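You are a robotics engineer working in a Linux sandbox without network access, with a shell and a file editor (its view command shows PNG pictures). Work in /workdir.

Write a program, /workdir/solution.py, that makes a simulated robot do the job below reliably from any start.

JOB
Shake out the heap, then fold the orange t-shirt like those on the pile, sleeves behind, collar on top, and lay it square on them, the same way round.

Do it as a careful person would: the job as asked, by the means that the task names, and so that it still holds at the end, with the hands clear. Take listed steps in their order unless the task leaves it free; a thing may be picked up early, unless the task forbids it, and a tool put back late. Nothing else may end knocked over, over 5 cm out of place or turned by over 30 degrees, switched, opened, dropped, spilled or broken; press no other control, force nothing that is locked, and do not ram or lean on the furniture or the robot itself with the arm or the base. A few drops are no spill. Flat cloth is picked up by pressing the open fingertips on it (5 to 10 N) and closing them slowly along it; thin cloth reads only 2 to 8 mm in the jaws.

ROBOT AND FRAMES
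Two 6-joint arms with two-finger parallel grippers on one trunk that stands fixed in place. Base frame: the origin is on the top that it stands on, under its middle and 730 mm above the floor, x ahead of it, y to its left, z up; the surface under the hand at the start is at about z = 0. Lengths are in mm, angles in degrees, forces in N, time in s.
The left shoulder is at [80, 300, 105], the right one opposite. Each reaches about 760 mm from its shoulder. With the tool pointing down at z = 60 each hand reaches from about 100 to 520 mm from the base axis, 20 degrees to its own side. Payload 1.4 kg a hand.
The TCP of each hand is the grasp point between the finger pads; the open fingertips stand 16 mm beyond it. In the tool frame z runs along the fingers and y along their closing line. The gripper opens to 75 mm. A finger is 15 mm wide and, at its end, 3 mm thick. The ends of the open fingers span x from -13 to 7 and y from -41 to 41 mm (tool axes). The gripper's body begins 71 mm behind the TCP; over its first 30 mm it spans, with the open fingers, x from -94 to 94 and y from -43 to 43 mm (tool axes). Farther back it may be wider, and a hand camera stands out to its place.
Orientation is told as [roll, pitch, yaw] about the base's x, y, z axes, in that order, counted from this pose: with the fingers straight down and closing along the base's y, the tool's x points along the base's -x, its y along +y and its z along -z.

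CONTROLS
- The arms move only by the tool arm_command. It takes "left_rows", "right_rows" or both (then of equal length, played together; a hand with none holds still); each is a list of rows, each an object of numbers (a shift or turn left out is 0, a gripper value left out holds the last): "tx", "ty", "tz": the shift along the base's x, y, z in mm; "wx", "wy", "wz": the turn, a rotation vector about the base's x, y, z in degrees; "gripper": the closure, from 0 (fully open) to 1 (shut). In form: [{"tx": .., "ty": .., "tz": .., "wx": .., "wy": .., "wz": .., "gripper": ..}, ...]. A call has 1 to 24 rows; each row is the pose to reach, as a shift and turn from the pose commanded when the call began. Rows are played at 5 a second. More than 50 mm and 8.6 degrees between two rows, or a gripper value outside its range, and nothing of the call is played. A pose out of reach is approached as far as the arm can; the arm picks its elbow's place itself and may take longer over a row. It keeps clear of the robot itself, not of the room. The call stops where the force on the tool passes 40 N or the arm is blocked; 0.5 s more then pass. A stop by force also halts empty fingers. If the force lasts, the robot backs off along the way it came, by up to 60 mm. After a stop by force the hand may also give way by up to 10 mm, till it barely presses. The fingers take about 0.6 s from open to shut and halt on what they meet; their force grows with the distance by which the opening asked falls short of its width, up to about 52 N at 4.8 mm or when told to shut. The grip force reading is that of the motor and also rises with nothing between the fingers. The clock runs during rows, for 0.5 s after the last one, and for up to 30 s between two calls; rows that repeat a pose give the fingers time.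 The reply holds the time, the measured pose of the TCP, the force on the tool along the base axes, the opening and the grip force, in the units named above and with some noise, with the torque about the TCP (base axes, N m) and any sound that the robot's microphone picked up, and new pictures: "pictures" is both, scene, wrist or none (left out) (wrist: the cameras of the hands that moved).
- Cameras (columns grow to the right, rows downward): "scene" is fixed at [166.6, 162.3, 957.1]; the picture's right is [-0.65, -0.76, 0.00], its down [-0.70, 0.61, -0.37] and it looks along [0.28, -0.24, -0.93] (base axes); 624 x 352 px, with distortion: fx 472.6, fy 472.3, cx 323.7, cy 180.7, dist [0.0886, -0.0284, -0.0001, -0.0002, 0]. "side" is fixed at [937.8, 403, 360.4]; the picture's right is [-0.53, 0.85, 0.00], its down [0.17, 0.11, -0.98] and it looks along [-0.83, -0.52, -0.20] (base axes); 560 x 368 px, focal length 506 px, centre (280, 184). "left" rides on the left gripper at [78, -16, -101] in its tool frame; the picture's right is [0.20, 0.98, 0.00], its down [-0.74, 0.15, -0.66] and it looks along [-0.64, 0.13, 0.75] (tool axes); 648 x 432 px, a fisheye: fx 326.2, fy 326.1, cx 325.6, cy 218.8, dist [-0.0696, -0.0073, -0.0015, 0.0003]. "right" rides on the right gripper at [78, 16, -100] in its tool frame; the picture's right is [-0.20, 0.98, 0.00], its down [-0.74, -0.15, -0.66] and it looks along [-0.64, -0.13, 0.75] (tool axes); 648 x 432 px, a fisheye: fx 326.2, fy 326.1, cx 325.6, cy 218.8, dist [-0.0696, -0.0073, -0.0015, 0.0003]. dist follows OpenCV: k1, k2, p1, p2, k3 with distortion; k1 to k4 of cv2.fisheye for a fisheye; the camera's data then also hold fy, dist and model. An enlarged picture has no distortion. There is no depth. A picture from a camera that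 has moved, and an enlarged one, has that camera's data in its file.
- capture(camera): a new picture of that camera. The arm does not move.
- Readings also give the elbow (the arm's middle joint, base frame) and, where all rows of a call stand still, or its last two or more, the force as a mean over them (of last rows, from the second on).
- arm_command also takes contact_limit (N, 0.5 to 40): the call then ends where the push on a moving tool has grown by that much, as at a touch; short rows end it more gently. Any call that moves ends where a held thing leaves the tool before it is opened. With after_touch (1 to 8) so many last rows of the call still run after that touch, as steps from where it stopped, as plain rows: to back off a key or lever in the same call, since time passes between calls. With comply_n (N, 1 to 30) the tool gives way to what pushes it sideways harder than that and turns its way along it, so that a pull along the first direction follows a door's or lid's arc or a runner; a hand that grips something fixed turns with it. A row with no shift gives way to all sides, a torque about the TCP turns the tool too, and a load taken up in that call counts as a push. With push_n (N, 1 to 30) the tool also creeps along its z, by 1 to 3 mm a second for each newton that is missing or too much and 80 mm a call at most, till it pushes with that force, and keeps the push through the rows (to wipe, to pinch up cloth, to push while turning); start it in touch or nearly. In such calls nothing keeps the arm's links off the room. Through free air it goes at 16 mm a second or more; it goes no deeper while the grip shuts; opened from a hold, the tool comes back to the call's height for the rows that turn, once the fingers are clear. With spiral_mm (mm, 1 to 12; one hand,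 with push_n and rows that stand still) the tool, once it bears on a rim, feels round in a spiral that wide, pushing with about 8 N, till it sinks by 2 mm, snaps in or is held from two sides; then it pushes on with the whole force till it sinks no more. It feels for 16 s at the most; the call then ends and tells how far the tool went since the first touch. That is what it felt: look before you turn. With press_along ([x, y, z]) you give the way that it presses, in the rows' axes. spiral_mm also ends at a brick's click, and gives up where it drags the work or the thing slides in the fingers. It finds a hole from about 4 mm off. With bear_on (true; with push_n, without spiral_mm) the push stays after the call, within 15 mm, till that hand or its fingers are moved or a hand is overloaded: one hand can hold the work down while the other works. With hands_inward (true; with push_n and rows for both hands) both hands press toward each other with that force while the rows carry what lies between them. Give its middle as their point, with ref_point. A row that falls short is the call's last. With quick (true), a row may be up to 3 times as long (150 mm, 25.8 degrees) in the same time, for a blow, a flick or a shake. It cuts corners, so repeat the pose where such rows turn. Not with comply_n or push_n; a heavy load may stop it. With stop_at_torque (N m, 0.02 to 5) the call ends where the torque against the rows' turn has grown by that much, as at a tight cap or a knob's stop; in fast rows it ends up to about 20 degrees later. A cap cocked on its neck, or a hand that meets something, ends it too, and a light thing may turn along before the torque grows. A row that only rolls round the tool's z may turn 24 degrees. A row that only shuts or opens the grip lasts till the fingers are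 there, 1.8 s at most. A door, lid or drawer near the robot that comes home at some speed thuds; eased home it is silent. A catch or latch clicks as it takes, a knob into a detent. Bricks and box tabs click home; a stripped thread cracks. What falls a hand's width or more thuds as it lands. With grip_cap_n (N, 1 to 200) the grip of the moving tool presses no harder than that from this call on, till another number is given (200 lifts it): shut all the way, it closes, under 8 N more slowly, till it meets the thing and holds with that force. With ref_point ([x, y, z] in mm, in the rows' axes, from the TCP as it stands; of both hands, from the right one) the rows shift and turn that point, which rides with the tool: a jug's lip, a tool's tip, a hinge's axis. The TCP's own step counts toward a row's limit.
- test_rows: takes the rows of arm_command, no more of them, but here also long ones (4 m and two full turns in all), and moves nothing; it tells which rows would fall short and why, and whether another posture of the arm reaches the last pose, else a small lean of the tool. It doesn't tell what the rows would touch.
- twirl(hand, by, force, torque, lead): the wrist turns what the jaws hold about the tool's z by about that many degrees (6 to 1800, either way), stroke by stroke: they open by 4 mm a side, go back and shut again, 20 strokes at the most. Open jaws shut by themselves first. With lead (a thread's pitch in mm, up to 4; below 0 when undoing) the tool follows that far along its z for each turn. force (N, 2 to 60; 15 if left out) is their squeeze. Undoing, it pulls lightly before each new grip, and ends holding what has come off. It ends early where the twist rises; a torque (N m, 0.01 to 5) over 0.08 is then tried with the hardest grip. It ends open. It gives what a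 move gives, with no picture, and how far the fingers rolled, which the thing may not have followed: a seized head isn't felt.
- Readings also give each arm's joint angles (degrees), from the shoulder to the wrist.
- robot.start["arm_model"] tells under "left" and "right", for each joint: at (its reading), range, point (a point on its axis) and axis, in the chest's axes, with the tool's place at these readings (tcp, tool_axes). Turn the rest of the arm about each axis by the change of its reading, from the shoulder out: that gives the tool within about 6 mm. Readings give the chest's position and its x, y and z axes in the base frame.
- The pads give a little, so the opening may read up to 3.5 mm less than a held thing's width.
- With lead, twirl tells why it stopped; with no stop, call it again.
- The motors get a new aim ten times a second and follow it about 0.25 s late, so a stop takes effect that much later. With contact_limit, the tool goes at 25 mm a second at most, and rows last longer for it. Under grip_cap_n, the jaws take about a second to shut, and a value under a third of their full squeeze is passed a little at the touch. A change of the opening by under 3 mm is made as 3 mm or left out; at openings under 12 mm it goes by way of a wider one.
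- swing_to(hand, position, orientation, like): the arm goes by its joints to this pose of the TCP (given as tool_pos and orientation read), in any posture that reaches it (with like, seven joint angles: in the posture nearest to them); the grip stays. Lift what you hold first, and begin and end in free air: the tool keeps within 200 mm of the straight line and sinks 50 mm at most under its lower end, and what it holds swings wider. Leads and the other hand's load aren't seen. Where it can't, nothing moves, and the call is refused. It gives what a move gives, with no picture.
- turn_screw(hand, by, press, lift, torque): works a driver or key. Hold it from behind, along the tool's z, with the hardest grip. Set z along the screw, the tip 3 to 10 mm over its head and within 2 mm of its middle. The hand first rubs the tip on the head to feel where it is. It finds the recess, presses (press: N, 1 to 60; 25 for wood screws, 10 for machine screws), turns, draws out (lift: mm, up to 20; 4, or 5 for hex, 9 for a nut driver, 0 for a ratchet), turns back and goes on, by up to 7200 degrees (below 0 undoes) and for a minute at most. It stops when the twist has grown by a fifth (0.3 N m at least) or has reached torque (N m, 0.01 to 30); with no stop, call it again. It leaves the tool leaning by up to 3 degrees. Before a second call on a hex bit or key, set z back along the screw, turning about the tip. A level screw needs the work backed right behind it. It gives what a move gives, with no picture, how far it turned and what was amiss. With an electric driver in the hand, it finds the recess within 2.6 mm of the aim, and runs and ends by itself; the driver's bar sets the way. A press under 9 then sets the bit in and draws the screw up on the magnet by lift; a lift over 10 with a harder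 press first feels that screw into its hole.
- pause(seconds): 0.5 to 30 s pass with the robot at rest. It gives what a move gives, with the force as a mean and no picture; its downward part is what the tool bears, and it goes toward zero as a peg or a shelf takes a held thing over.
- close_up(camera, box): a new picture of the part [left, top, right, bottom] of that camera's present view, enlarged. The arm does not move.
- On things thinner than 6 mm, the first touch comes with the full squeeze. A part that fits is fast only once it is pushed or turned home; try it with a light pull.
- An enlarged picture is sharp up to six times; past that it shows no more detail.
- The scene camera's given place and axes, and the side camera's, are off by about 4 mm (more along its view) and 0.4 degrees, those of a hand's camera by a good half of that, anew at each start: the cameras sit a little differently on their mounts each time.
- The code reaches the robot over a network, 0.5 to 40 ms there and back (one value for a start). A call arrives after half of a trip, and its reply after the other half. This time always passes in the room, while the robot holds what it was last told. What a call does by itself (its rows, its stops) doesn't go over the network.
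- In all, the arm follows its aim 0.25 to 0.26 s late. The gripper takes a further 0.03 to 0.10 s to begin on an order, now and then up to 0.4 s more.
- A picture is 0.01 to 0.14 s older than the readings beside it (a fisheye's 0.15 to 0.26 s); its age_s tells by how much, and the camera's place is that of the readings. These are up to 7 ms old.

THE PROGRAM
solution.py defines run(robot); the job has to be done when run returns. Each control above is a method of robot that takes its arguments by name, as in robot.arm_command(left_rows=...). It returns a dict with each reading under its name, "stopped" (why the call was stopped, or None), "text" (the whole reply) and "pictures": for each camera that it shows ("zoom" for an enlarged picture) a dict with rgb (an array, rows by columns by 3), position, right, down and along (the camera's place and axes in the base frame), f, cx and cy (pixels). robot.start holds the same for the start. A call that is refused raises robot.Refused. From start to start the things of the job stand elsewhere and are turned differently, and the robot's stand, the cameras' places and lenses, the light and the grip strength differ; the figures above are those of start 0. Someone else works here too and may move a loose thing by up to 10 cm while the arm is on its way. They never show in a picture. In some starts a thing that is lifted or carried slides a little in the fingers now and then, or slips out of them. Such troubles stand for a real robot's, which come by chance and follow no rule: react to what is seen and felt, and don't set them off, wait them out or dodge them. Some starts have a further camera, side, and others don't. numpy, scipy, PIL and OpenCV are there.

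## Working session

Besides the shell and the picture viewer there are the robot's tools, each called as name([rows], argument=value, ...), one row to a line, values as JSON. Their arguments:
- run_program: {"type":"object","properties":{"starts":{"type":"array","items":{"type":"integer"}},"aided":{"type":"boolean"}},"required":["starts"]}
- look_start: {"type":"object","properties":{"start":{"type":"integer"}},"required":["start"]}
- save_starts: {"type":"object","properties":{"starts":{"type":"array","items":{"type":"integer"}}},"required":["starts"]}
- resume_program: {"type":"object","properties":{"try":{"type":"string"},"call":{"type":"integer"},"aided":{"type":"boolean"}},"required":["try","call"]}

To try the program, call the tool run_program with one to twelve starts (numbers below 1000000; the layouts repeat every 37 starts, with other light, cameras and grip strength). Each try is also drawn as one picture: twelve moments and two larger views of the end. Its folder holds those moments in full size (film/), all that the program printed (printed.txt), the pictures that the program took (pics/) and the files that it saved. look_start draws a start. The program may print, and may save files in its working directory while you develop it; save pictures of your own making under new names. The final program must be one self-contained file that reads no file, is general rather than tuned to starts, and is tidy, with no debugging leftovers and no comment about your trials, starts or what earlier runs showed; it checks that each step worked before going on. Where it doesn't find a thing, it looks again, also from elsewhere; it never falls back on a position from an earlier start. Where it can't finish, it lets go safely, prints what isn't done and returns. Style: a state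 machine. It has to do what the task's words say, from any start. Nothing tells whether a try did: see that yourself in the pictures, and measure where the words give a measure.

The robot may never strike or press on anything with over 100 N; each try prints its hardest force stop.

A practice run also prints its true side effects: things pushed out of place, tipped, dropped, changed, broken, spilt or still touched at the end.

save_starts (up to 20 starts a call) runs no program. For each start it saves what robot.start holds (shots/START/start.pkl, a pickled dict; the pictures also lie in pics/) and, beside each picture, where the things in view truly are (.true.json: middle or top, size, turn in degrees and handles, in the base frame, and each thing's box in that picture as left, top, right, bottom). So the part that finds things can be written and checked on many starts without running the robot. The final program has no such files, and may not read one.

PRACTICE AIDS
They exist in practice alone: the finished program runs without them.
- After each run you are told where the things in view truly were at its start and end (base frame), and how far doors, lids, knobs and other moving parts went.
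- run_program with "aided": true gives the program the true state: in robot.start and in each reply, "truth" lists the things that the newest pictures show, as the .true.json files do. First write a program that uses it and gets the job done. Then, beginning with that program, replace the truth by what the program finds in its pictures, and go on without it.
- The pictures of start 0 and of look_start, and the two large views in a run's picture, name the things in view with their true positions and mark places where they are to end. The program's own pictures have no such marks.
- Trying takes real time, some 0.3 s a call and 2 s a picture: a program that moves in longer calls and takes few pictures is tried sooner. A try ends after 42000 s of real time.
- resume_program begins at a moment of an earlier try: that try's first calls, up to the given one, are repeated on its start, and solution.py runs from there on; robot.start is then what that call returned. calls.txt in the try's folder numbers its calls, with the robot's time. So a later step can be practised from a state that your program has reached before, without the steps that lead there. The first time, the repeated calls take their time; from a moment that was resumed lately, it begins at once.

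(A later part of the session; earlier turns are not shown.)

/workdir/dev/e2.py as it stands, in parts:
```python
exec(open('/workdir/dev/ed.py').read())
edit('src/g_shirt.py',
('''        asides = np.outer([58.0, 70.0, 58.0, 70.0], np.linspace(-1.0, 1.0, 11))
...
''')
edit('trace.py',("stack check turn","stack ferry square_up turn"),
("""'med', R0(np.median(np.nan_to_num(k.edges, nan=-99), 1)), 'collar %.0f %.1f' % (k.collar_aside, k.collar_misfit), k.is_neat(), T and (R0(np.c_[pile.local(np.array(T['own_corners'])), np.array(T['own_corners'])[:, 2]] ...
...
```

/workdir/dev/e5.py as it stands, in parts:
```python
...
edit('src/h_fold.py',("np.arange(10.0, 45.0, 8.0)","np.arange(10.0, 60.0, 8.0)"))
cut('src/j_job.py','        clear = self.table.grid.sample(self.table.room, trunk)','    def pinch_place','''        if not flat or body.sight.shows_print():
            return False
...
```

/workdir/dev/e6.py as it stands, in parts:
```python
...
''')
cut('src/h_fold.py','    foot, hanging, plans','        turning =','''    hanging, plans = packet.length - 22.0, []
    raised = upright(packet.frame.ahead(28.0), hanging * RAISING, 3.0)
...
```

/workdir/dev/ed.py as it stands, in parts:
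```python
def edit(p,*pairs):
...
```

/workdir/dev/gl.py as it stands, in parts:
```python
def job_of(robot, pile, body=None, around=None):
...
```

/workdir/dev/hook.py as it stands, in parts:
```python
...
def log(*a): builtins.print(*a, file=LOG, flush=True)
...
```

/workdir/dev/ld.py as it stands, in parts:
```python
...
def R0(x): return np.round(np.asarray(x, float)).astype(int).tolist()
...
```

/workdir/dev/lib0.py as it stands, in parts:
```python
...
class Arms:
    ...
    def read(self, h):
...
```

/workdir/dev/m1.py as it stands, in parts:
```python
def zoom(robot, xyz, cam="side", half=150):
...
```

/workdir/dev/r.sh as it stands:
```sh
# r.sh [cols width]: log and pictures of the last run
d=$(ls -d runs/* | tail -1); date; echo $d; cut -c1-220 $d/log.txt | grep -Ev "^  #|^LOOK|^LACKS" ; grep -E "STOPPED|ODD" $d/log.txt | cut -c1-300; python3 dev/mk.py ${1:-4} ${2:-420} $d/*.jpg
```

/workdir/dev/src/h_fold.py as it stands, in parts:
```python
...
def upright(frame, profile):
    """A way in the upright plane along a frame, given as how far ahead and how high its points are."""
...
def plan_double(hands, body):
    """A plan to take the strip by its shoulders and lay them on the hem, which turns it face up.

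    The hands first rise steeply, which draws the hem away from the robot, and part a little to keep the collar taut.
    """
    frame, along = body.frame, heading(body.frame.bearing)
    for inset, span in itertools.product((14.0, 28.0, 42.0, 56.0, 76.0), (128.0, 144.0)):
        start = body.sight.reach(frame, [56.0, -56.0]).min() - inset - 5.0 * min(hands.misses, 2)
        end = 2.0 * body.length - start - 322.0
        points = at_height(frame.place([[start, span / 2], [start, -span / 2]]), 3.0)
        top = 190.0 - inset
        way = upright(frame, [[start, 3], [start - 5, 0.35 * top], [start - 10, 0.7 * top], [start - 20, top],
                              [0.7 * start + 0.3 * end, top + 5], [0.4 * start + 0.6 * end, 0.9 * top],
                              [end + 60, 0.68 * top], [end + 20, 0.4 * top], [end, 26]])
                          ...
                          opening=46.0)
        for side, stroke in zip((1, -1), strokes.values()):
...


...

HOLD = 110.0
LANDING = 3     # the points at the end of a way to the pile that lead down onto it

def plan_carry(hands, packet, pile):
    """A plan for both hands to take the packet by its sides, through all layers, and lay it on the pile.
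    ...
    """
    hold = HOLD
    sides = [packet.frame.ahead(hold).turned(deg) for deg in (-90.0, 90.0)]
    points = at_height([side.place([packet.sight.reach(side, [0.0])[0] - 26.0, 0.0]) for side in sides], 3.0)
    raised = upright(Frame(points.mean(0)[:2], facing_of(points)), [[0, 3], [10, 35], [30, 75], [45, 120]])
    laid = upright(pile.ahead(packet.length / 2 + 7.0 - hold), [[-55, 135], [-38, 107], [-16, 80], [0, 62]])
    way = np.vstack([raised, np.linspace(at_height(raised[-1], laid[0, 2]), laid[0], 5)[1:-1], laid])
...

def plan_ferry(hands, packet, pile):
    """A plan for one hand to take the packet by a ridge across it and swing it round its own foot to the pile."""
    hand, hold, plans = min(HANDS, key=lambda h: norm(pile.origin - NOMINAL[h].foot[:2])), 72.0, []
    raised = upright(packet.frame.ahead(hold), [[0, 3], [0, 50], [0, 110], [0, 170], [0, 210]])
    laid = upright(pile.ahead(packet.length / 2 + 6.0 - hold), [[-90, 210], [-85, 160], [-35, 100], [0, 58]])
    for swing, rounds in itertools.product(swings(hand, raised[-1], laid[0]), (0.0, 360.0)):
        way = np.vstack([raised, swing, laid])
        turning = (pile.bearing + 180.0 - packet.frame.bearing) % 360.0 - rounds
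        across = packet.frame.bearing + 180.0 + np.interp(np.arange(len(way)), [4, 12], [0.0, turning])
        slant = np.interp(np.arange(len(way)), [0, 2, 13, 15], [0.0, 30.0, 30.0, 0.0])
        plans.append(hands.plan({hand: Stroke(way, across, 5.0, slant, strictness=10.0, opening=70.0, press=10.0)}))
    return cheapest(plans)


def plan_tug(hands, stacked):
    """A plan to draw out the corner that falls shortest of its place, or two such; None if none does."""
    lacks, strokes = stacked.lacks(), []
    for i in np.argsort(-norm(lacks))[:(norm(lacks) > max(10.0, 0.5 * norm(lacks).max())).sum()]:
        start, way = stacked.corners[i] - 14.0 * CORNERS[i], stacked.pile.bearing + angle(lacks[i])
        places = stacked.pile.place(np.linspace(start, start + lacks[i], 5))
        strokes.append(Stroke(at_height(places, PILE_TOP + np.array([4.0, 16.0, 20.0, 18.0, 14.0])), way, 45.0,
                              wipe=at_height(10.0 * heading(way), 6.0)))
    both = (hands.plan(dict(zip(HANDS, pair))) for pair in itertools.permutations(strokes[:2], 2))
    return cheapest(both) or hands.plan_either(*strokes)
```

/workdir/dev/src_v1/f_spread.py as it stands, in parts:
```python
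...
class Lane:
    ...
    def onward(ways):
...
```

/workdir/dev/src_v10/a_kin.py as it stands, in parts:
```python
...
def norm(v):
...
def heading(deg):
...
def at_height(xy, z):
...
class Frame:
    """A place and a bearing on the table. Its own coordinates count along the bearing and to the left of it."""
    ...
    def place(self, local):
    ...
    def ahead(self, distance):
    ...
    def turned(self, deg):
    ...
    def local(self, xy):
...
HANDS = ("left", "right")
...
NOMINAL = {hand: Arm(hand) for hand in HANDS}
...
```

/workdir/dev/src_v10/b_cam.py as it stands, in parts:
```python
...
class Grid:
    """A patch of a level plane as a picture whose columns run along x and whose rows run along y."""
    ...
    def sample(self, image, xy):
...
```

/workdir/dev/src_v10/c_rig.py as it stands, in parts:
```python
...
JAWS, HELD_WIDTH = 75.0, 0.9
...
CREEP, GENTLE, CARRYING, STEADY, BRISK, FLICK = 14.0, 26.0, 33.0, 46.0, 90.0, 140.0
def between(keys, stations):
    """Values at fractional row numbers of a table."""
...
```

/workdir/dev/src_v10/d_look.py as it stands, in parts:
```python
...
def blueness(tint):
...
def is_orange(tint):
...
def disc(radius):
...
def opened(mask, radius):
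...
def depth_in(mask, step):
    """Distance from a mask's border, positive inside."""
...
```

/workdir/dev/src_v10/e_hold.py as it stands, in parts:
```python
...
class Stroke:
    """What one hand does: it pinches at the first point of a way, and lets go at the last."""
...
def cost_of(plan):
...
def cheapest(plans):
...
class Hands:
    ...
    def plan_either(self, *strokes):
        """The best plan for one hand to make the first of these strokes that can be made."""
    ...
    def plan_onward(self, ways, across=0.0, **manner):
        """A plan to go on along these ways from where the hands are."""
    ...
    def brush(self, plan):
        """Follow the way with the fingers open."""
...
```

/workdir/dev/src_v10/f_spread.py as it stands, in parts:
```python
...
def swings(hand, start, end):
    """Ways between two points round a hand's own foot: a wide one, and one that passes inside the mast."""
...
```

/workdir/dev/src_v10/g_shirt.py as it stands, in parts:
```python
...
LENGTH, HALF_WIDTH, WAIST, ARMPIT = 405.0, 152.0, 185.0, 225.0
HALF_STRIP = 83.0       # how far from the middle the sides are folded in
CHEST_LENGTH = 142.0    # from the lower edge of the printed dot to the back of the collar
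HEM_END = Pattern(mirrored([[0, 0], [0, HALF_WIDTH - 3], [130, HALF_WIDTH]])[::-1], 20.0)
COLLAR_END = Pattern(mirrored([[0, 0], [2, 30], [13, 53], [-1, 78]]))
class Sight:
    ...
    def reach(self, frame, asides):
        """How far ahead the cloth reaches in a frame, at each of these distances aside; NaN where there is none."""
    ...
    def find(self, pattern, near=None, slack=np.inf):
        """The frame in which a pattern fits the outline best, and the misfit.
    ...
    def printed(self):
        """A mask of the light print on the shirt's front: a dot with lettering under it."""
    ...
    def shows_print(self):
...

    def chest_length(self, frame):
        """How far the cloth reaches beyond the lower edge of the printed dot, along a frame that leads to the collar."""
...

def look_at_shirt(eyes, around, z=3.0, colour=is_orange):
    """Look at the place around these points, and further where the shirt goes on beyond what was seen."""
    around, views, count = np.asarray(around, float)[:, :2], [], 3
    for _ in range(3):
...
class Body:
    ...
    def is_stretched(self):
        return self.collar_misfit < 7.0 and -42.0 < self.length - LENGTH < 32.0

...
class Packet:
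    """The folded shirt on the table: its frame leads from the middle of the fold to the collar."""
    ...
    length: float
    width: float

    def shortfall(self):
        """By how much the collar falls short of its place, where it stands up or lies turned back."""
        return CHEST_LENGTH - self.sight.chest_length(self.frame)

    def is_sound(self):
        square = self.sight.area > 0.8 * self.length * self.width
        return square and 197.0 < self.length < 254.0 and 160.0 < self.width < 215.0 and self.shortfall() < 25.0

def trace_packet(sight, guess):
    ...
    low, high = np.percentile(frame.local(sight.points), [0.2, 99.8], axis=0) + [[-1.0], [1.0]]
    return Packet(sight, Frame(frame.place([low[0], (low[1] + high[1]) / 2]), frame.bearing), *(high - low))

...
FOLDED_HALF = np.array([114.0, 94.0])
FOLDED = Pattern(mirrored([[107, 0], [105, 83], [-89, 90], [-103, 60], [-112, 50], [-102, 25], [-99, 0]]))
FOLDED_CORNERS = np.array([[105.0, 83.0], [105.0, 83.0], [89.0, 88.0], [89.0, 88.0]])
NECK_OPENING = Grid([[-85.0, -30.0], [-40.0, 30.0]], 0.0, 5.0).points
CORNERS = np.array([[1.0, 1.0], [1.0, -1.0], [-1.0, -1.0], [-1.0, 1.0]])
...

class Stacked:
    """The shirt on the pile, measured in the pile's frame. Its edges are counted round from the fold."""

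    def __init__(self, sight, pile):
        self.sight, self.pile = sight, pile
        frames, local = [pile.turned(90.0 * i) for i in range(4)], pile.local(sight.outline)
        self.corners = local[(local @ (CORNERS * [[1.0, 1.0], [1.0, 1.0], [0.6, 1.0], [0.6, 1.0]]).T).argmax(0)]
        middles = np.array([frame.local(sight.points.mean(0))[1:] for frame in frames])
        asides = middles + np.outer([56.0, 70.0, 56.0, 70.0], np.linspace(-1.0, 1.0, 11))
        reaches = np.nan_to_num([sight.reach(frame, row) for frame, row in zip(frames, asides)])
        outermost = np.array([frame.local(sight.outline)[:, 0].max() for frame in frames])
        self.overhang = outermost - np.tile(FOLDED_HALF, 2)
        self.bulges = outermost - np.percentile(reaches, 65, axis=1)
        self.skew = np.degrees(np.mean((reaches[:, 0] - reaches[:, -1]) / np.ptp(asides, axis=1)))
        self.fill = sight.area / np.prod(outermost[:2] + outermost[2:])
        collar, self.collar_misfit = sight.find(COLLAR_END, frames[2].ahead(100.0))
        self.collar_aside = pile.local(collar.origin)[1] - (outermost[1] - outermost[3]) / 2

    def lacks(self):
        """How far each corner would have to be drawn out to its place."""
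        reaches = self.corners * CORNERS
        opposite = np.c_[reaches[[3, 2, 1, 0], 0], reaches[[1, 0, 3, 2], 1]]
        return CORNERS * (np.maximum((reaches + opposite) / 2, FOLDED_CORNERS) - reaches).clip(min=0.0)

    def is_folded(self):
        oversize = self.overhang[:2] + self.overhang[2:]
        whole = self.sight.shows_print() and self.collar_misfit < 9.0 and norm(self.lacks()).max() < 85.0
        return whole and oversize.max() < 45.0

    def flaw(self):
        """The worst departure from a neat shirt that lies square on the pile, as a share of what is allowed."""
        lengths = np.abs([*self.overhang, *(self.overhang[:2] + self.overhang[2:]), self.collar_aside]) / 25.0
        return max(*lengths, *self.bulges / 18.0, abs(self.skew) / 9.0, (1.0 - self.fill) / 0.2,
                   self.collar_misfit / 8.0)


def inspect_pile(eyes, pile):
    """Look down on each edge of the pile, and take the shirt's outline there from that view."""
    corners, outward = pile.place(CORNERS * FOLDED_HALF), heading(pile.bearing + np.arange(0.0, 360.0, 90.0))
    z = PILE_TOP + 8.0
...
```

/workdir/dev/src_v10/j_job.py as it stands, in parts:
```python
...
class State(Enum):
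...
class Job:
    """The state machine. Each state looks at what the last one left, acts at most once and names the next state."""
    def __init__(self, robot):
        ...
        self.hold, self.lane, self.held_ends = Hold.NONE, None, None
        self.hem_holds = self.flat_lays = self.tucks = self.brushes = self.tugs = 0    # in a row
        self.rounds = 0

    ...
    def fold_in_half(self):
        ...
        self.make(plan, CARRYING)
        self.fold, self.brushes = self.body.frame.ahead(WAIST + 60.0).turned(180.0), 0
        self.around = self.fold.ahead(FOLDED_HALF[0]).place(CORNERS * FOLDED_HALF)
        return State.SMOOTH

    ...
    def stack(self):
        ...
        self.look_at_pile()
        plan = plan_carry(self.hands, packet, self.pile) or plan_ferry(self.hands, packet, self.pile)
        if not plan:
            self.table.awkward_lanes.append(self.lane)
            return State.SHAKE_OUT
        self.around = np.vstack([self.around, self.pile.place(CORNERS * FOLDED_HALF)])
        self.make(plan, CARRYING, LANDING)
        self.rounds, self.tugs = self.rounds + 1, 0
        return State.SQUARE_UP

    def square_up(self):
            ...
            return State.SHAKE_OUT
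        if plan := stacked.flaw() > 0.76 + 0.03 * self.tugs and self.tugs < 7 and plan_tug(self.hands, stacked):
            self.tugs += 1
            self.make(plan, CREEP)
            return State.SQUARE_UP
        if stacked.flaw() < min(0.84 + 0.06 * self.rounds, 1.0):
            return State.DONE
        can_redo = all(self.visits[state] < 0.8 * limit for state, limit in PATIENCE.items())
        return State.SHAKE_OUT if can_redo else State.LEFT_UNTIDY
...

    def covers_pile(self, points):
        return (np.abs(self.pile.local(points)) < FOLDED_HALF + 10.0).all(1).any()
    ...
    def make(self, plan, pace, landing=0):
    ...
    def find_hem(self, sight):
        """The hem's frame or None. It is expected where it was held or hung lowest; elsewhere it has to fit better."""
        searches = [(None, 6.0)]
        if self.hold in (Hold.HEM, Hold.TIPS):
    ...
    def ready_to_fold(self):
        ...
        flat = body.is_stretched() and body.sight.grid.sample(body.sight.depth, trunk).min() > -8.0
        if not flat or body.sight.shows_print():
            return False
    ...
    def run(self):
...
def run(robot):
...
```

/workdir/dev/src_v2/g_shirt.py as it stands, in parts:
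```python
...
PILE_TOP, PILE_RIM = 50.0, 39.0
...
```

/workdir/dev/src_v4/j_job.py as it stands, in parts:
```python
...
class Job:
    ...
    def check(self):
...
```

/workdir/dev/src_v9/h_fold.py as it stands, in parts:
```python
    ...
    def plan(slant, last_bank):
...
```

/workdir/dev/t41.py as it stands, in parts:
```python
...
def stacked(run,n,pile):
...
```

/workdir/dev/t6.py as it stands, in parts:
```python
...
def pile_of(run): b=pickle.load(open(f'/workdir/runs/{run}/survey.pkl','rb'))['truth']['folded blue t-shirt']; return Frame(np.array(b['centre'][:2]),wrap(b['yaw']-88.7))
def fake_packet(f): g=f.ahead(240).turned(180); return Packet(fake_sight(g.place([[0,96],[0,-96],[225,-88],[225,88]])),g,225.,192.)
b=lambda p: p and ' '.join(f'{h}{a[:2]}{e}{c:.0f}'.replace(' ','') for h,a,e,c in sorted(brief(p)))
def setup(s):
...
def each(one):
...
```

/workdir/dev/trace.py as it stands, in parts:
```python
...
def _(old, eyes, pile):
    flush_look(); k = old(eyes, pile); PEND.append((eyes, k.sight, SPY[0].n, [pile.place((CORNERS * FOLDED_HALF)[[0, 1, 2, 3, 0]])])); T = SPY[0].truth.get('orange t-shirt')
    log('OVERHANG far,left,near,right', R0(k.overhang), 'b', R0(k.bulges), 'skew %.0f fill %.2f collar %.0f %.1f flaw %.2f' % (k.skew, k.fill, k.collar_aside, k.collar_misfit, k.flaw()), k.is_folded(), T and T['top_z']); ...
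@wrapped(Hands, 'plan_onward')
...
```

View /workdir/dev/m.png

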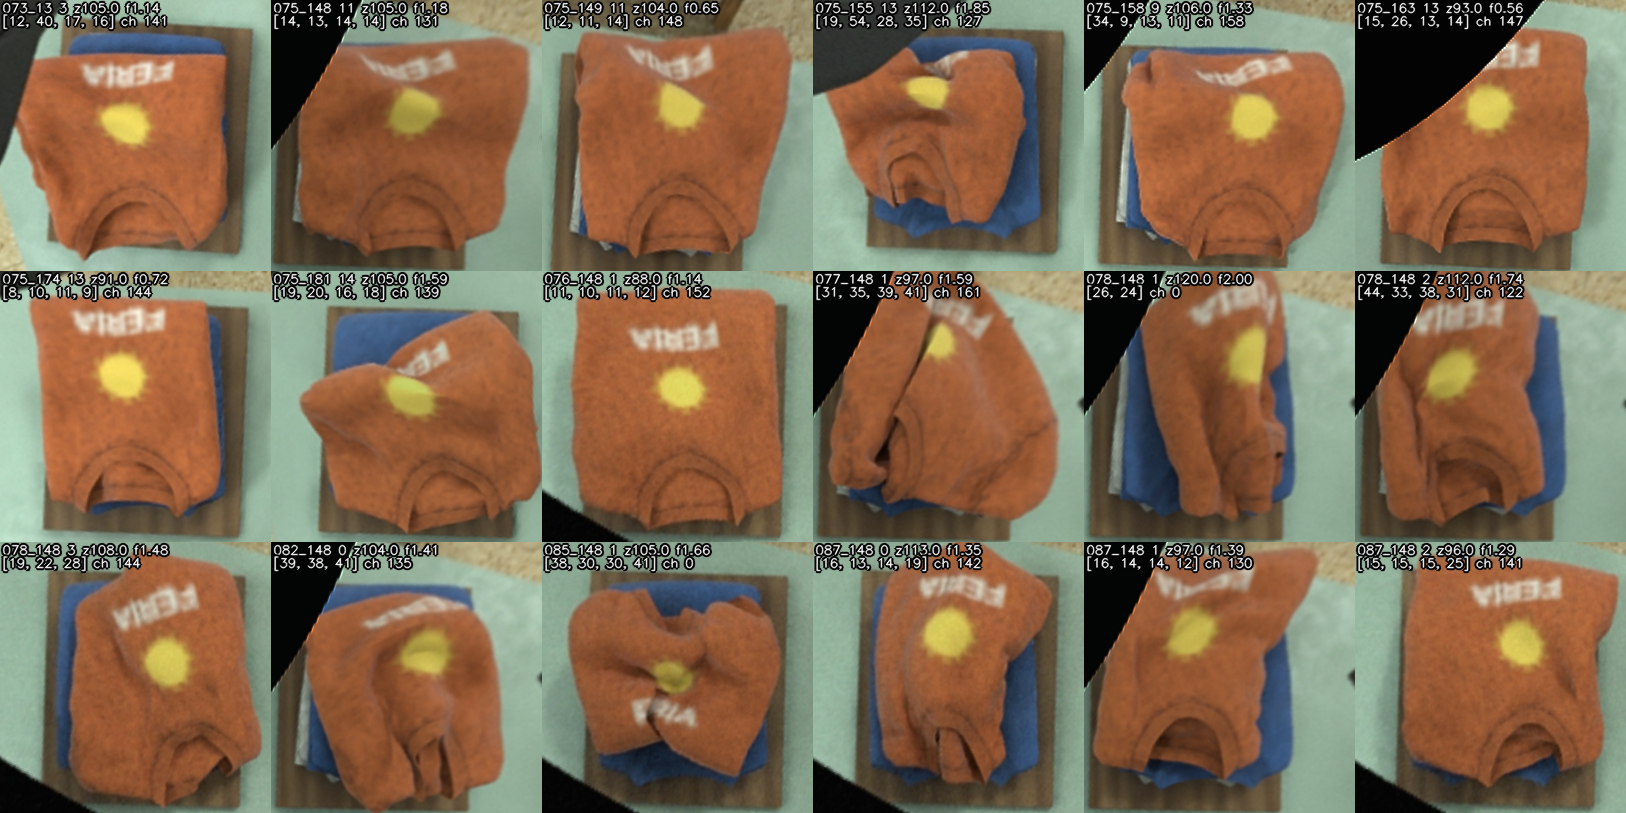

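```bash
cd /workdir/dev; cp -r src src_v11; cat > /tmp/e.py <<'EOF'
from ed import edit
import re
def cut(path, a, b, new):
    s = open(path).read(); i = s.index(a); j = s.index(b, i) if b else len(s); open(path, 'w').write(s[:i] + new + s[j:])
edit('src/g_shirt.py', ('HALF_STRIP = 83.0 ', 'HALF_STRIP = 81.0 '),
 ('FOLDED_CORNERS = np.array([[105.0, 83.0], [105.0, 83.0], [89.0, 88.0], [89.0, 88.0]])\n', ''),
 ('197.0 < self.length', '194.0 < self.length'))
cut('src/g_shirt.py', '    def chest_length', '\n\ndef look_at_shirt', '''    def dot(self):
        return self.grid.points[opened(self.printed() & (blueness(self.mosaic.tint) < -0.35), 2)]

    def collar_shortfall(self, frame):
        """By how much the collar, to which a frame leads, falls short of its place beyond the printed dot."""
        if len(self.dot()) < 40:
            return CHEST_LENGTH
        collar = np.median(np.nan_to_num(self.reach(frame, [-25.0, 0.0, 25.0])))
        return CHEST_LENGTH - collar + np.percentile(frame.local(self.dot())[:, 0], 5)

    def creasing(self, zone):
        """How dark the darkest furrows in a zone of the plain cloth are, in the middling view."""
        zone, darkness = zone & (self.depth > 14.0) & (depth_in(self.printed(), self.grid.step) < -8.0), []
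        for tint, detail in zip(self.mosaic.tints, self.mosaic.details):
            seen = zone & (detail > 0) & (depth_in(is_orange(tint - [0.04, 0.0, 0.0]), self.grid.step) > 8.0)
            if seen.sum() > 0.6 * zone.sum():
                light = cv2.GaussianBlur(tint[..., 0].astype(np.float32), (0, 0), 1.0)
                darkness.append(np.percentile(cv2.morphologyEx(light, cv2.MORPH_BLACKHAT, disc(7))[seen], 99))
        return np.median(darkness or 0.0)
''')
edit('src/g_shirt.py', ('''        """By how much the collar falls short of its place, where it stands up or lies turned back."""
        return CHEST_LENGTH - self.sight.chest_length(self.frame)''', '''        """How much length is missing where the collar stands up or lies turned back."""
        return self.sight.collar_shortfall(self.frame)'''),
 ('''    width: float

''', '''    width: float
    flanks: np.ndarray      # how far the cloth reaches to the frame's right and left where the hands will hold it

'''),
 ('''    return Packet(sight, Frame(frame.place([low[0], (low[1] + high[1]) / 2]), frame.bearing), *(high - low))''',
  '''    frame = Frame(frame.place([low[0], (low[1] + high[1]) / 2]), frame.bearing)
    flanks = np.ravel([sight.reach(frame.ahead(HOLD).turned(deg), [0.0]) for deg in (-90.0, 90.0)])
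    return Packet(sight, frame, *(high - low), flanks)'''),
 ('HEM_END = ', 'HOLD = 110.0            # how far from its fold the folded shirt is held\nHEM_END = '))
cut('src/g_shirt.py', 'class Stacked', '\n\ndef inspect_pile', '''class Stacked:
    """The shirt on the pile, measured in the pile's frame. Its edges are counted round from the fold."""

    def __init__(self, sight, pile):
        self.sight, self.pile = sight, pile
        frames = [pile.turned(90.0 * i) for i in range(4)]
        middles = np.array([frame.local(sight.points.mean(0))[1:] for frame in frames])
        asides = middles + np.outer([56.0, 70.0, 56.0, 70.0], np.linspace(-1.0, 1.0, 11))
        reaches = np.nan_to_num([sight.reach(frame, row) for frame, row in zip(frames, asides)])
        outermost = np.array([frame.local(sight.outline)[:, 0].max() for frame in frames])
        self.edges = np.where(np.arange(4) == COLLAR_EDGE, outermost, reaches[:, 4:7].mean(1))
        self.overhang = outermost - np.tile(FOLDED_HALF, 2)
        self.oversize = self.overhang[:2] + self.overhang[2:]
        self.bulges = outermost - np.percentile(reaches, 65, axis=1)
        self.skew = np.degrees(np.mean((reaches[:, 0] - reaches[:, -1]) / np.ptp(asides, axis=1)))
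        self.fill = sight.area / np.prod(outermost[:2] + outermost[2:])
        self.creasing = sight.creasing(pile.local(sight.grid.points)[..., 0] > 62.0 - outermost[COLLAR_EDGE])
        self.collar_shortfall = sight.collar_shortfall(frames[COLLAR_EDGE])
        collar, self.collar_misfit = sight.find(COLLAR_END, frames[COLLAR_EDGE].ahead(100.0))
        neck = (collar.origin + 2.0 * sight.dot().mean(0)) / 3.0 if len(sight.dot()) else collar.origin
        self.collar_aside = pile.local(neck)[1] - (outermost[1] - outermost[3]) / 2

    def lacks(self):
        """How far each edge has to be drawn out. A part of the missing width lies rolled under and comes by itself."""
        widths = self.edges + np.roll(self.edges, 2)
        return widths / 2 - self.edges + 0.15 * np.maximum(2.0 * np.tile(FOLDED_HALF, 2) - widths, 0.0)

    def is_folded(self):
        return self.sight.shows_print() and self.oversize.max() < 50.0 and self.lacks().max() < 85.0

    def flaw(self):
        """The worst departure from a neat shirt that lies square on the pile, as a share of what is allowed."""
        lengths = np.abs([*self.overhang, *self.oversize, self.collar_aside, max(self.collar_shortfall, 0.0)]) / 25.0
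        return max(*lengths, *self.bulges / [15.0, 15.0, 22.0, 15.0], abs(self.skew) / 9.0, (1.0 - self.fill) / 0.2,
                   self.collar_misfit / 8.0, self.creasing / 0.24)
''')
edit('src/g_shirt.py', ('NECK_OPENING =', 'COLLAR_EDGE = 2\nNECK_OPENING ='))
edit('src/h_fold.py', ('HOLD = 110.0\n', ''), ('- start - 322.0', '- start - 322.0'),
 ('''    hold = HOLD
    sides = [packet.frame.ahead(hold).turned(deg) for deg in (-90.0, 90.0)]
    points = at_height([side.place([packet.sight.reach(side, [0.0])[0] - 26.0, 0.0]) for side in sides], 3.0)
''', '''    points = at_height(packet.frame.place(np.c_[[HOLD, HOLD], (packet.flanks - 26.0) * [-1.0, 1.0]]), 3.0)
'''), ('7.0 - hold)', '7.0 - HOLD)'))
cut('src/h_fold.py', 'def plan_ferry', None, '''def plan_ferry(hands, packet, pile):
    """A plan for one hand to take the packet by a ridge along its middle and swing it round its foot to the pile."""
    hand, hold, plans = min(HANDS, key=lambda h: norm(pile.origin - NOMINAL[h].foot[:2])), HOLD + 6.0, []
    raised = upright(packet.frame.ahead(hold), [[0, 3], [0, 40], [0, 90], [0, 140], [0, 190]])
    laid = upright(pile.ahead(packet.length / 2 - 3.0 - hold), [[0, 200], [0, 195], [0, 190], [0, 185]])
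    for swing, rounds in itertools.product(swings(hand, raised[-1], laid[0]), (0.0, 360.0)):
        way = np.vstack([raised, swing, laid])
        turning = (pile.bearing + 180.0 - packet.frame.bearing) % 360.0 - rounds
        across = packet.frame.bearing + 90.0 + np.interp(np.arange(len(way)), [4, 12], [0.0, turning])
        if norm(way[:, :2]).min() > 125.0:
            plans.append(hands.plan({hand: Stroke(way, across, 5.0, strictness=40.0, opening=70.0, press=10.0)}))
    return cheapest(plan for plan in plans if plan and cost_of(plan) < 60.0)


def plan_slide(hands, packet, pile, plan_onward):
    """A plan to slide the packet, under open fingers, to the nearest place from which there is such a plan onward."""
    middle, share = packet.frame.ahead(HOLD), np.linspace(0.0, 1.0, 6)
    moves = np.array(list(itertools.product(*[np.arange(-150.0, 151.0, 50.0)] * 2, np.arange(-60.0, 61.0, 30.0))))
    goals = [Frame(middle.origin + move[:2], middle.bearing + move[2]) for move in moves[np.argsort(norm(moves))[1:]]]
    spots = Grid(CORNERS * FOLDED_HALF, 0.0, 37.0).spots
    for goal in [g for g in goals if hands.table.grid.sample(hands.table.room, g.place(spots)).min() > 25.0][:60]:
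        if plan_onward(hands, replace(packet, frame=goal.ahead(-HOLD)), pile):
            way = at_height(between([middle.origin, goal.origin], share), 4.0)
            across = between([middle.bearing, goal.bearing], share) + 90.0
            if plan := hands.plan_either(Stroke(way, across, strictness=20.0, opening=JAWS)):
                return plan
    return None


def plan_relay(hands, stacked, edge):
    """A plan to lift an edge of the shirt on the pile until its creases hang out, and to lay it in its place."""
    frame, lacks = stacked.pile.turned(90.0 * edge), np.roll(stacked.lacks(), -edge)
    off_middle, height = (lacks[3] - lacks[1]) / 2, 100.0 if edge % 2 else 70.0
    start = [stacked.edges[edge] - 24.0, off_middle]
    shifts = np.outer([0.0, 0.0, 1.0, 1.0, 1.0, 1.0], [lacks[0], np.clip(-off_middle, -15.0, 15.0)])
    sag = np.outer([0.0, 0.06, 0.45, 0.18, 0.05, 0.0], [height, 0.0])
    way = at_height(frame.place(start + shifts - sag), PILE_TOP + height * np.array([0.03, 0.5, 1.0, 0.65, 0.35, 0.15]))
    stroke = Stroke(way, frame.bearing, 5.0, np.interp(range(6), [2, 4], [-6.0, RELAY_SLANT]), strictness=10.0,
                    opening=60.0, press=8.0, wipe=at_height(36.0 * heading(frame.bearing), 0.0))
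    return hands.plan_either(stroke, replace(stroke, leeway=30.0), replace(stroke, leeway=30.0, wipe=0.3 * stroke.wipe))


RELAY_SLANT = -26.0


''')
edit('src/j_job.py', ('''        plan = plan_carry(self.hands, packet, self.pile) or plan_ferry(self.hands, packet, self.pile)
        if not plan:
            self.table.awkward_lanes.append(self.lane)
            return State.SHAKE_OUT
        self.around = np.vstack([self.around, self.pile.place(CORNERS * FOLDED_HALF)])
        self.make(plan, CARRYING, LANDING)
        self.rounds, self.tugs = self.rounds + 1, 0
        return State.SQUARE_UP
''', '''        for planner in (plan_carry, plan_ferry) if self.pile.origin[0] > 220.0 else (plan_ferry,):
            if plan := planner(self.hands, packet, self.pile):
                self.around = np.vstack([self.around, self.pile.place(CORNERS * FOLDED_HALF)])
                self.rounds, self.relays = self.rounds + 1, []
                self.make(plan, CARRYING, LANDING)
                return State.SQUARE_UP
            if plan := plan_slide(self.hands, packet, self.pile, planner):
                stroke, self.sight = next(iter(plan.values())).stroke, None
                self.hands.brush(plan)
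                self.expect_packet(Frame(stroke.way[-1, :2], stroke.across[-1] - 90.0).ahead(-HOLD))
                return State.SMOOTH
        self.table.awkward_lanes.append(self.lane)
        return State.SHAKE_OUT
'''), ('''        self.fold, self.brushes = self.body.frame.ahead(WAIST + 60.0).turned(180.0), 0
        self.around = self.fold.ahead(FOLDED_HALF[0]).place(CORNERS * FOLDED_HALF)
''', '''        self.expect_packet(self.body.frame.ahead(WAIST + 60.0).turned(180.0))
        self.brushes = 0
'''), ('''    def covers_pile(self''', '''    def expect_packet(self, fold):
        self.fold, self.around = fold, fold.ahead(FOLDED_HALF[0]).place(CORNERS * FOLDED_HALF)

    def covers_pile(self'''),
('''        if plan := stacked.flaw() > 0.76 + 0.03 * self.tugs and self.tugs < 7 and plan_tug(self.hands, stacked):
            self.tugs += 1
            self.make(plan, CREEP)
            return State.SQUARE_UP
        if stacked.flaw() < min(0.84 + 0.06 * self.rounds, 1.0):
            return State.DONE
''', '''        if stacked.flaw() < 0.85:
            return State.DONE
        edges = [edge for edge in np.argsort(-stacked.lacks()) if edge != COLLAR_EDGE and stacked.lacks()[edge] > -6.0]
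        for edge in edges if len(self.relays) < 7 else []:
            if plan := plan_relay(self.hands, stacked, edge):
                self.relays.append(edge)
                self.make(plan, CREEP)
                return State.SQUARE_UP
        if stacked.flaw() < 1.0:
            return State.DONE
'''), ('''self.brushes = self.tugs = 0    # in a row
        self.rounds = 0''', '''self.brushes = 0    # in a row
        self.rounds, self.relays = 0, []'''))
edit('trace.py', ("flaw %.2f' % (k.skew, k.fill, k.collar_aside, k.collar_misfit, k.flaw())", "sh %.0f cr %.2f flaw %.2f' % (k.skew, k.fill, k.collar_aside, k.collar_misfit, k.collar_shortfall, k.creasing, k.flaw())"))
EOF
python3 /tmp/e.py 2>&1 || PYTHONPATH=. python3 /tmp/e.py
sed -i 's/,g,225.,192.)/,g,225.,192.,np.array([94.,94.]))/' t6.py
cat > t48.py <<'EOF'
__name__='x'; exec(open('/workdir/dev/t6.py').read()); __name__='__main__'
class K:
    lacks=Stacked.lacks
def one(s):
    H,pile,l,f=setup(s); P=fake_packet(f); t=time.time()
    st=plan_ferry(H,P,pile); sl=None if st else plan_slide(H,P,pile,plan_ferry); out=[]
    for e in ([114,60,114,60],[114,85,114,85]):
        k=K(); k.pile=pile; k.edges=np.array(e,float); out.append([b(plan_relay(H,k,i)) for i in (0,1,3)])
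    S=sl and next(iter(sl.values())).stroke
    print(s,R0(pile.origin),int(pile.bearing),R0(P.frame.ahead(110).origin),int(P.frame.bearing),b(st),'slide',b(sl),S and (R0(S.way[-1]-S.way[0]),S.across[-1]-S.across[0]),out,'%.0fs'%(time.time()-t),flush=True)
each(one)
EOF
python3 t48.py 4 6 17 25 30 32
```

```text
Traceback (most recent call last):
  File "/tmp/e.py", line 1, in <module>
    from ed import edit
ModuleNotFoundError: No module named 'ed'
6 [125, -533] 173 [332, -232] 210 r(0,-20)(0,0,30)25 slide None None [['r(0,-10)(0,-10,0)0', 'r(0,20)(0,20,15)5', 'r(0,-10)(0,-10,0)1'], ['r(0,-10)(0,-10,0)0', 'r(0,10)(0,10,15)7', 'r(0,0)(0,0,15)3']] 2s
4 [-118, 259] 93 [290, 221] 162 l(0,-10)(0,-10,45)25 slide None None [['l(15,-40)(15,-30,0)11', 'l(0,0)(0,0,-15)8', 'l(0,10)(-30,20,15)39'], ['l(15,-40)(15,-30,0)11', 'l(0,0)(0,0,-15)8', 'l(-30,10)(-30,20,15)13']] 2s
25 [-148, 180] 148 [297, 184] 144 l(0,-20)(0,-20,15)8 slide None None [['l(0,0)(0,0,-15)8', 'l(0,20)(0,20,-15)4', 'l(0,-20)(0,-20,-15)5'], ['l(0,0)(0,0,-15)8', 'l(0,10)(0,10,-15)4', 'l(0,-20)(0,-20,-15)7']] 1s
17 [200, -555] -179 [317, -191] 204 r(0,-10)(0,0,30)20 slide None None [['r(0,0)(0,0,0)0', 'r(0,-20)(0,-20,-15)5', 'r(0,0)(0,0,0)0'], ['r(0,0)(0,0,0)0', 'r(0,20)(0,20,15)5', 'r(0,0)(0,0,0)0']] 2s
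30 [-169, 159] 139 [301, 166] 138 l(0,-20)(0,-20,15)8 slide None None [['l(0,0)(0,0,-15)7', 'r(0,-20)(0,-20,-15)5', 'l(0,0)(0,0,0)0'], ['l(0,0)(0,0,-15)7', 'r(0,-20)(0,-20,-15)4', 'l(0,0)(0,0,15)3']] 1s
32 [-63, 477] 58 [260, 49] 198 l(0,-20)(0,-20,30)26 slide None None [['l(0,-20)(0,-20,0)3', 'l(0,-20)(0,-20,15)5', 'l(0,0)(0,0,-15)6'], ['l(0,-20)(0,-20,0)3', 'l(0,-10)(0,-10,15)6', 'l(0,-10)(0,-10,-45)26']] 1s
```

```bash
cd /workdir; for d in runs/075*; do echo == $d; grep -B3 -A7 "fold_in_half -> SMOOTH" $d/log.txt >/dev/null; grep -Ev "^  #|^LOOK|^LACKS" $d/log.txt | grep -B2 -A5 -m1 "fold_in_half -> SMOOTH" | grep -E "BODY|PINCH|PACKET" | cut -c1-100; done
```

```text
== runs/075_start148
BODY [214, -334] 30 len 410 k 2.6 [84, 89, 91, 94, 92, 91, 96] [85, 86, 88, 87, 87, 83, 86]
PINCH [('l', (15, -30, 0), (15, -20, -30), 8.2), ('r', (-30, 20, 0), (-30, 0, 0), 4.3)] [0, 0]
PACKET [434, -215] 204.7 [235, 201] short -12 fill 0.96
PACKET [432, -216] 204.4 [232, 200] short -9 fill 0.95
PACKET [432, -216] 204.5 [232, 200] short -9 fill 0.95
== runs/075_start149
BODY [178, -308] 19 len 408 k 2.4 [77, 85, 88, 88, 87, 86, 82] [75, 82, 81, 82, 83, 84, 86]
PINCH [('l', (15, -40, 0), (15, -20, -30), 10.6), ('r', (-15, 20, 0), (-15, 0, -15), 3.7)] [0, 0]
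PACKET [420, -227] 201.0 [223, 191] short -12 fill 0.93
PACKET [418, -229] 200.1 [224, 191] short -6 fill 0.93
PACKET [418, -229] 200.1 [224, 191] short -6 fill 0.93
== runs/075_start150
== runs/075_start151
== runs/075_start153
BODY [216, -301] 23 len 397 k 4.5 [80, 89, 94, 90, 97, 101, 100] [80, 88, 93, 96, 96, 91, 95]
PINCH [('r', (-30, 20, 0), (-30, -10, -15), 5.5), ('l', (0, -40, 0), (0, -30, -15), 8.2)] [0, 0]
PACKET [435, -228] 203.8 [226, 227] short -7 fill 0.86
PACKET [435, -228] 204.0 [228, 228] short -10 fill 0.86
PACKET [435, -228] 204.1 [228, 228] short -10 fill 0.86
== runs/075_start155
BODY [137, -255] 11 len 409 k 2.1 [75, 75, 75, 78, 82, 79, 75] [74, 85, 92, 95, 94, 91, 88]
PINCH [('l', (15, -40, 0), (15, -30, -15), 6.7), ('r', (-15, 10, 0), (-15, 10, -15), 2.1)] [0, 0]
PACKET [377, -199] 193.9 [209, 184] short -25 fill 0.87
PACKET [299, -244] 179.8 [212, 182] short -10 fill 0.84
PACKET [298, -245] 178.9 [211, 182] short -8 fill 0.84
== runs/075_start157
== runs/075_start158
BODY [245, -419] 38 len 401 k 3.2 [83, 79, 76, 75, 83, 91, 94] [83, 81, 82, 82, 82, 76, 75]
PINCH [('r', (-30, 20, 0), (-30, 0, 0), 4.3), ('l', (15, -40, 0), (15, -30, -45), 13.0)] [0, 0]
PACKET [441, -278] 213.2 [237, 200] short -10 fill 0.93
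PACKET [438, -279] 212.0 [234, 202] short -7 fill 0.92
PACKET [439, -279] 211.7 [234, 202] short -7 fill 0.92
== runs/075_start163
BODY [176, -240] 8 len 406 k 3.0 [86, 88, 89, 89, 87, 85, 88] [85, 86, 89, 91, 91, 84, 88]
PINCH [('l', (15, -40, 0), (15, -20, -15), 7.3), ('r', (-15, 10, 0), (-15, 10, -15), 2.4)] [0, 0]
PACKET [410, -206] 189.2 [193, 201] short 142 fill 0.91
PACKET [406, -205] 190.6 [215, 200] short 14 fill 0.89
PACKET [406, -205] 190.9 [214, 200] short 15 fill 0.89
== runs/075_start166
BODY [147, -222] 15 len 394 k 3.7 [82, 86, 85, 91, 95, 96, 92] [81, 88, 92, 93, 93, 89, 87]
PINCH [('r', (0, 10, 0), (0, 10, -15), 3.1), ('l', (0, -20, 0), (0, -20, -15), 3.6)] [0, 0]
PACKET [371, -148] 197.3 [198, 187] short -13 fill 0.88
PACKET [321, -138] 208.2 [195, 192] short -5 fill 0.90
PACKET [322, -139] 207.5 [195, 191] short -5 fill 0.90
== runs/075_start174
BODY [167, -269] 18 len 408 k 1.4 [72, 78, 85, 84, 80, 74, 75] [72, 74, 78, 79, 80, 79, 83]
PINCH [('r', (-15, 0, 0), (-15, 0, -15), 2.9), ('l', (15, -30, 0), (15, -20, -15), 6.7)] [0, 0]
PACKET [397, -172] 205.4 [212, 171] short -7 fill 0.83
PACKET [378, -187] 201.6 [214, 170] short -4 fill 0.94
PACKET [378, -187] 201.8 [214, 171] short -4 fill 0.93
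== runs/075_start181
BODY [232, -352] 34 len 403 k 5.0 [82, 83, 83, 80, 77, 84, 87] [82, 85, 86, 86, 86, 78, 81]
PINCH [('r', (-30, 30, 0), (-30, 0, 0), 5.6), ('l', (15, -30, 0), (15, -30, -30), 8.9)] [0, 0]
PACKET [440, -220] 209.6 [227, 210] short -5 fill 0.91
PACKET [442, -223] 207.9 [226, 209] short -2 fill 0.90
PACKET [443, -224] 207.3 [227, 209] short -2 fill 0.90
```

```bash
cd /workdir; grep -n "322" runs/075_start148/solution.py | cut -c1-120; for s in 148 149 158 181 155 163 166 174; do grep -B5 -m1 "fold_in_half -> SMOOTH" runs/075_start$s/log.txt | grep "#" | sed -n '1p;3p' | cut -c40-150; done; python3 dev/mk.py 6 270 runs/075_start148/v0[789].jpg runs/075_start148/p00*.jpg runs/075_start166/p00*.jpg  runs/075_start174/p00*.jpg
```

```text
1424:        end = 2.0 * body.length - start - 322.0
) l [518, -81, 22] F[1, -3, 7] w2.8 r [591, -189, 15] F[0, 0, 8] w2.8  
7) l [275, -212, 114] F[-1, 3, -2] w2.4 r [354, -326, 94] F[0, 1, 1] w2.8  
0) l [531, -108, 18] F[2, -2, 2] w45.5 r [581, -242, 25] F[1, -1, 0] w46.5  
) l [533, -115, 18] F[-2, 2, 2] w3.5 r [579, -239, 25] F[-2, 1, -1] w2.5  
) l [498, -145, 27] F[2, -3, 5] w3.9 r [583, -237, 22] F[1, 0, 6] w5.2  
4) l [271, -305, 84] F[0, 5, -1] w3.9 r [354, -420, 69] F[0, -1, 1] w3.1  
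1) l [507, -88, 28] F[-5, 3, 4] w46.4 r [590, -194, 22] F[-3, 0, 4] w46.4  
) l [507, -93, 32] F[-2, 1, -1] w2.6 r [586, -191, 28] F[4, 0, 0] w2.9  
5) l [483, -118, 19] F[1, -2, 8] w29.3 r [513, -250, 21] F[0, -2, 7] w29.5  
) l [486, -119, 23] F[-1, 0, 0] w3.3 r [514, -247, 25] F[1, 0, 0] w2.2  
7) l [523, -116, 12] F[-2, 2, 7] w21.8 r [539, -254, 20] F[1, -1, 5] w22.1  
) l [523, -115, 17] F[-1, 0, 0] w3.4 r [540, -252, 25] F[-1, 0, -1] w4.2  
0) l [468, -67, 25] F[-4, 3, 3] w46.3 r [505, -190, 23] F[0, 0, 4] w46.3  
) l [466, -70, 27] F[-2, 2, 0] w3.5 r [504, -188, 28] F[4, -1, 1] w3.2  
5) l [501, -75, 15] F[-3, 3, 6] w45.6 r [544, -204, 20] F[-3, 0, 5] w45.6  
) l [502, -81, 17] F[4, -4, 1] w3.9 r [542, -203, 23] F[-1, 0, -1] w3.1  
```

View /workdir/dev/m.png

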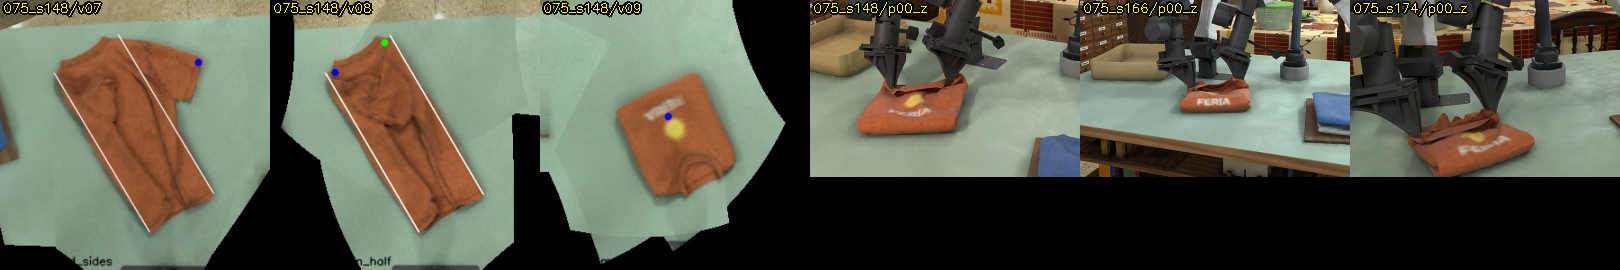

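```bash
cd /workdir/dev; cat > /tmp/e.py <<'EOF'
from ed import edit
edit('src/h_fold.py', ('''    frame, along = body.frame, heading(body.frame.bearing)
''', '''    frame, along = body.frame, heading(body.frame.bearing)
    travel = np.interp(norm(frame.origin), [290.0, 400.0], [340.0, 316.0])     # of the collar
'''), ('- start - 322.0', '- start - travel'))
edit('src/g_shirt.py', ('self.collar_misfit < 7.0 and -42.0', 'self.collar_misfit < 9.0 and -42.0'))
edit('src/j_job.py', ('if not flat or body.sight.shows_print():', 'if not flat or body.collar_misfit > 7.0 or body.sight.shows_print():'), ('[(None, 6.0)]', '[(None, 7.0)]'))
EOF
PYTHONPATH=. python3 /tmp/e.py; cat > m2.py <<'EOF'
def main(robot):
    if robot.start['time_s'] < 1: return Job(robot).run()
    j = job_of(robot, (432, 170, 18.4))
    for i in range(4):
        r = j.square_up(); log('NOTE', r.name, j.relays); zoom(robot, at_height(j.pile.origin, 60.))
        if r is not State.SQUARE_UP: break
    else: check(robot, j)
EOF
cd ..; python3 dev/build.py m0,trace,gl,x1,m1,m2 075_start148
```

```text
(no output)
```

resume_program(try="087_start148", call=249, aided=true)

```text
start 148: the program ran to its end; ended at 536 s after 71 calls; force stops 0; side effects: none; picture: runs/088_start148/film.png
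truly, at the start (base frame, mm): orange t-shirt middle [396.0, -240.0, 32.0], its own corners (two of the hem, then the upper outer ends) [[386.0, -284.0, 2.0], [380.0, -221.0, 1.0], [374.0, -143.0, 1.0], [458.0, -262.0, 1.0]], the middle of its top edge [379.0, -210.0, 51.0], 20% lying open; folded blue t-shirt middle [431.0, 169.0, 39.0], turned 108.0 degrees; folded white t-shirt middle [429.0, 171.0, 18.0], turned 105.0 degrees; linen board middle [431.0, 175.0, 4.0], turned 107.0 degrees; small wash basket middle [172.0, -657.0, 33.0], turned 94.0 degrees
truly, at the end (base frame, mm): orange t-shirt middle [452.0, 162.0, 66.0], its own corners (two of the hem, then the upper outer ends) [[397.0, 100.0, 59.0], [420.0, 161.0, 65.0], [391.0, 226.0, 53.0], [445.0, 142.0, 66.0]], the middle of its top edge [333.0, 128.0, 51.0], 31% lying open; folded blue t-shirt middle [431.0, 169.0, 39.0], turned 108.0 degrees; folded white t-shirt middle [429.0, 171.0, 18.0], turned 105.0 degrees; linen board middle [431.0, 175.0, 4.0], turned 107.0 degrees
```

```bash
cd /workdir; sh dev/r.sh 6 270; grep LACKS runs/088*/log.txt | cut -c1-26; python3 dev/t47.py 088
```

```text
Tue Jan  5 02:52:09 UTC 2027
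runs/088_start148
OVERHANG far,left,near,right [18, -17, -11, 10] b [3, 2, 7, 17] skew -5 fill 0.73 collar 9 9.1 sh -1 cr 0.16 flaw 1.36 True 113.0
PINCH [('l', (0, -20, 0), (0, -20, -15), 5.2)] [-6]
NOTE SQUARE_UP [3]
OVERHANG far,left,near,right [16, -26, -8, 31] b [3, 1, 10, 18] skew -6 fill 0.75 collar 1 5.4 sh 17 cr 0.23 flaw 1.26 True 102.0
PINCH [('l', (0, -10, 0), (0, -10, 0), 0.4)] [-6]
NOTE SQUARE_UP [3, 1]
OVERHANG far,left,near,right [8, 11, -1, 18] b [2, 13, 8, 18] skew -9 fill 0.73 collar 4 3.5 sh 22 cr 0.14 flaw 1.35 True 102.0
PINCH [('l', (0, -20, 0), (0, -20, -15), 5.2)] [-6]
NOTE SQUARE_UP [3, 1, 3]
OVERHANG far,left,near,right [11, -9, 3, 43] b [1, 7, 11, 24] skew -5 fill 0.76 collar -13 3.3 sh 3 cr 0.13 flaw 1.72 True 98.0
PINCH [('l', (0, -10, 0), (0, -10, 0), 0.4)] [-6]
NOTE SQUARE_UP [3, 1, 3, 1]
OVERHANG far,left,near,right [9, 23, 5, 27] b [1, 8, 8, 20] skew -6 fill 0.77 collar -6 2.8 sh 5 cr 0.11 flaw 2.01 False 100.0
NOTE sides [76, 89, 103, 116, 115] [119, 108, 99, 97, 98]
LACKS [-13, 2, 13, 11] ([[
LACKS [-10, 20, 10, -13] (
LACKS [-4, -1, 4, 7] ([[-5
LACKS [-3, 17, 3, -15] ([[
LACKS [-1, -2, 1, 2] ([[-5Traceback (most recent call last):
  File "/workdir/dev/t47.py", line 16, in <module>
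    ims.append(label(upright_pic(m.tints[i],m.grid,pile,135),f'{run[:3]}_{run[9:]} {n} z{top_z} f%.2f'%k.flaw(),f'{crease(k)} ch %.0f'%k.sight.chest_length(pile.turned(180))))
                                                                                                                                       ^^^^^^^^^^^^^^^^^^^^
AttributeError: 'Sight' object has no attribute 'chest_length'
```

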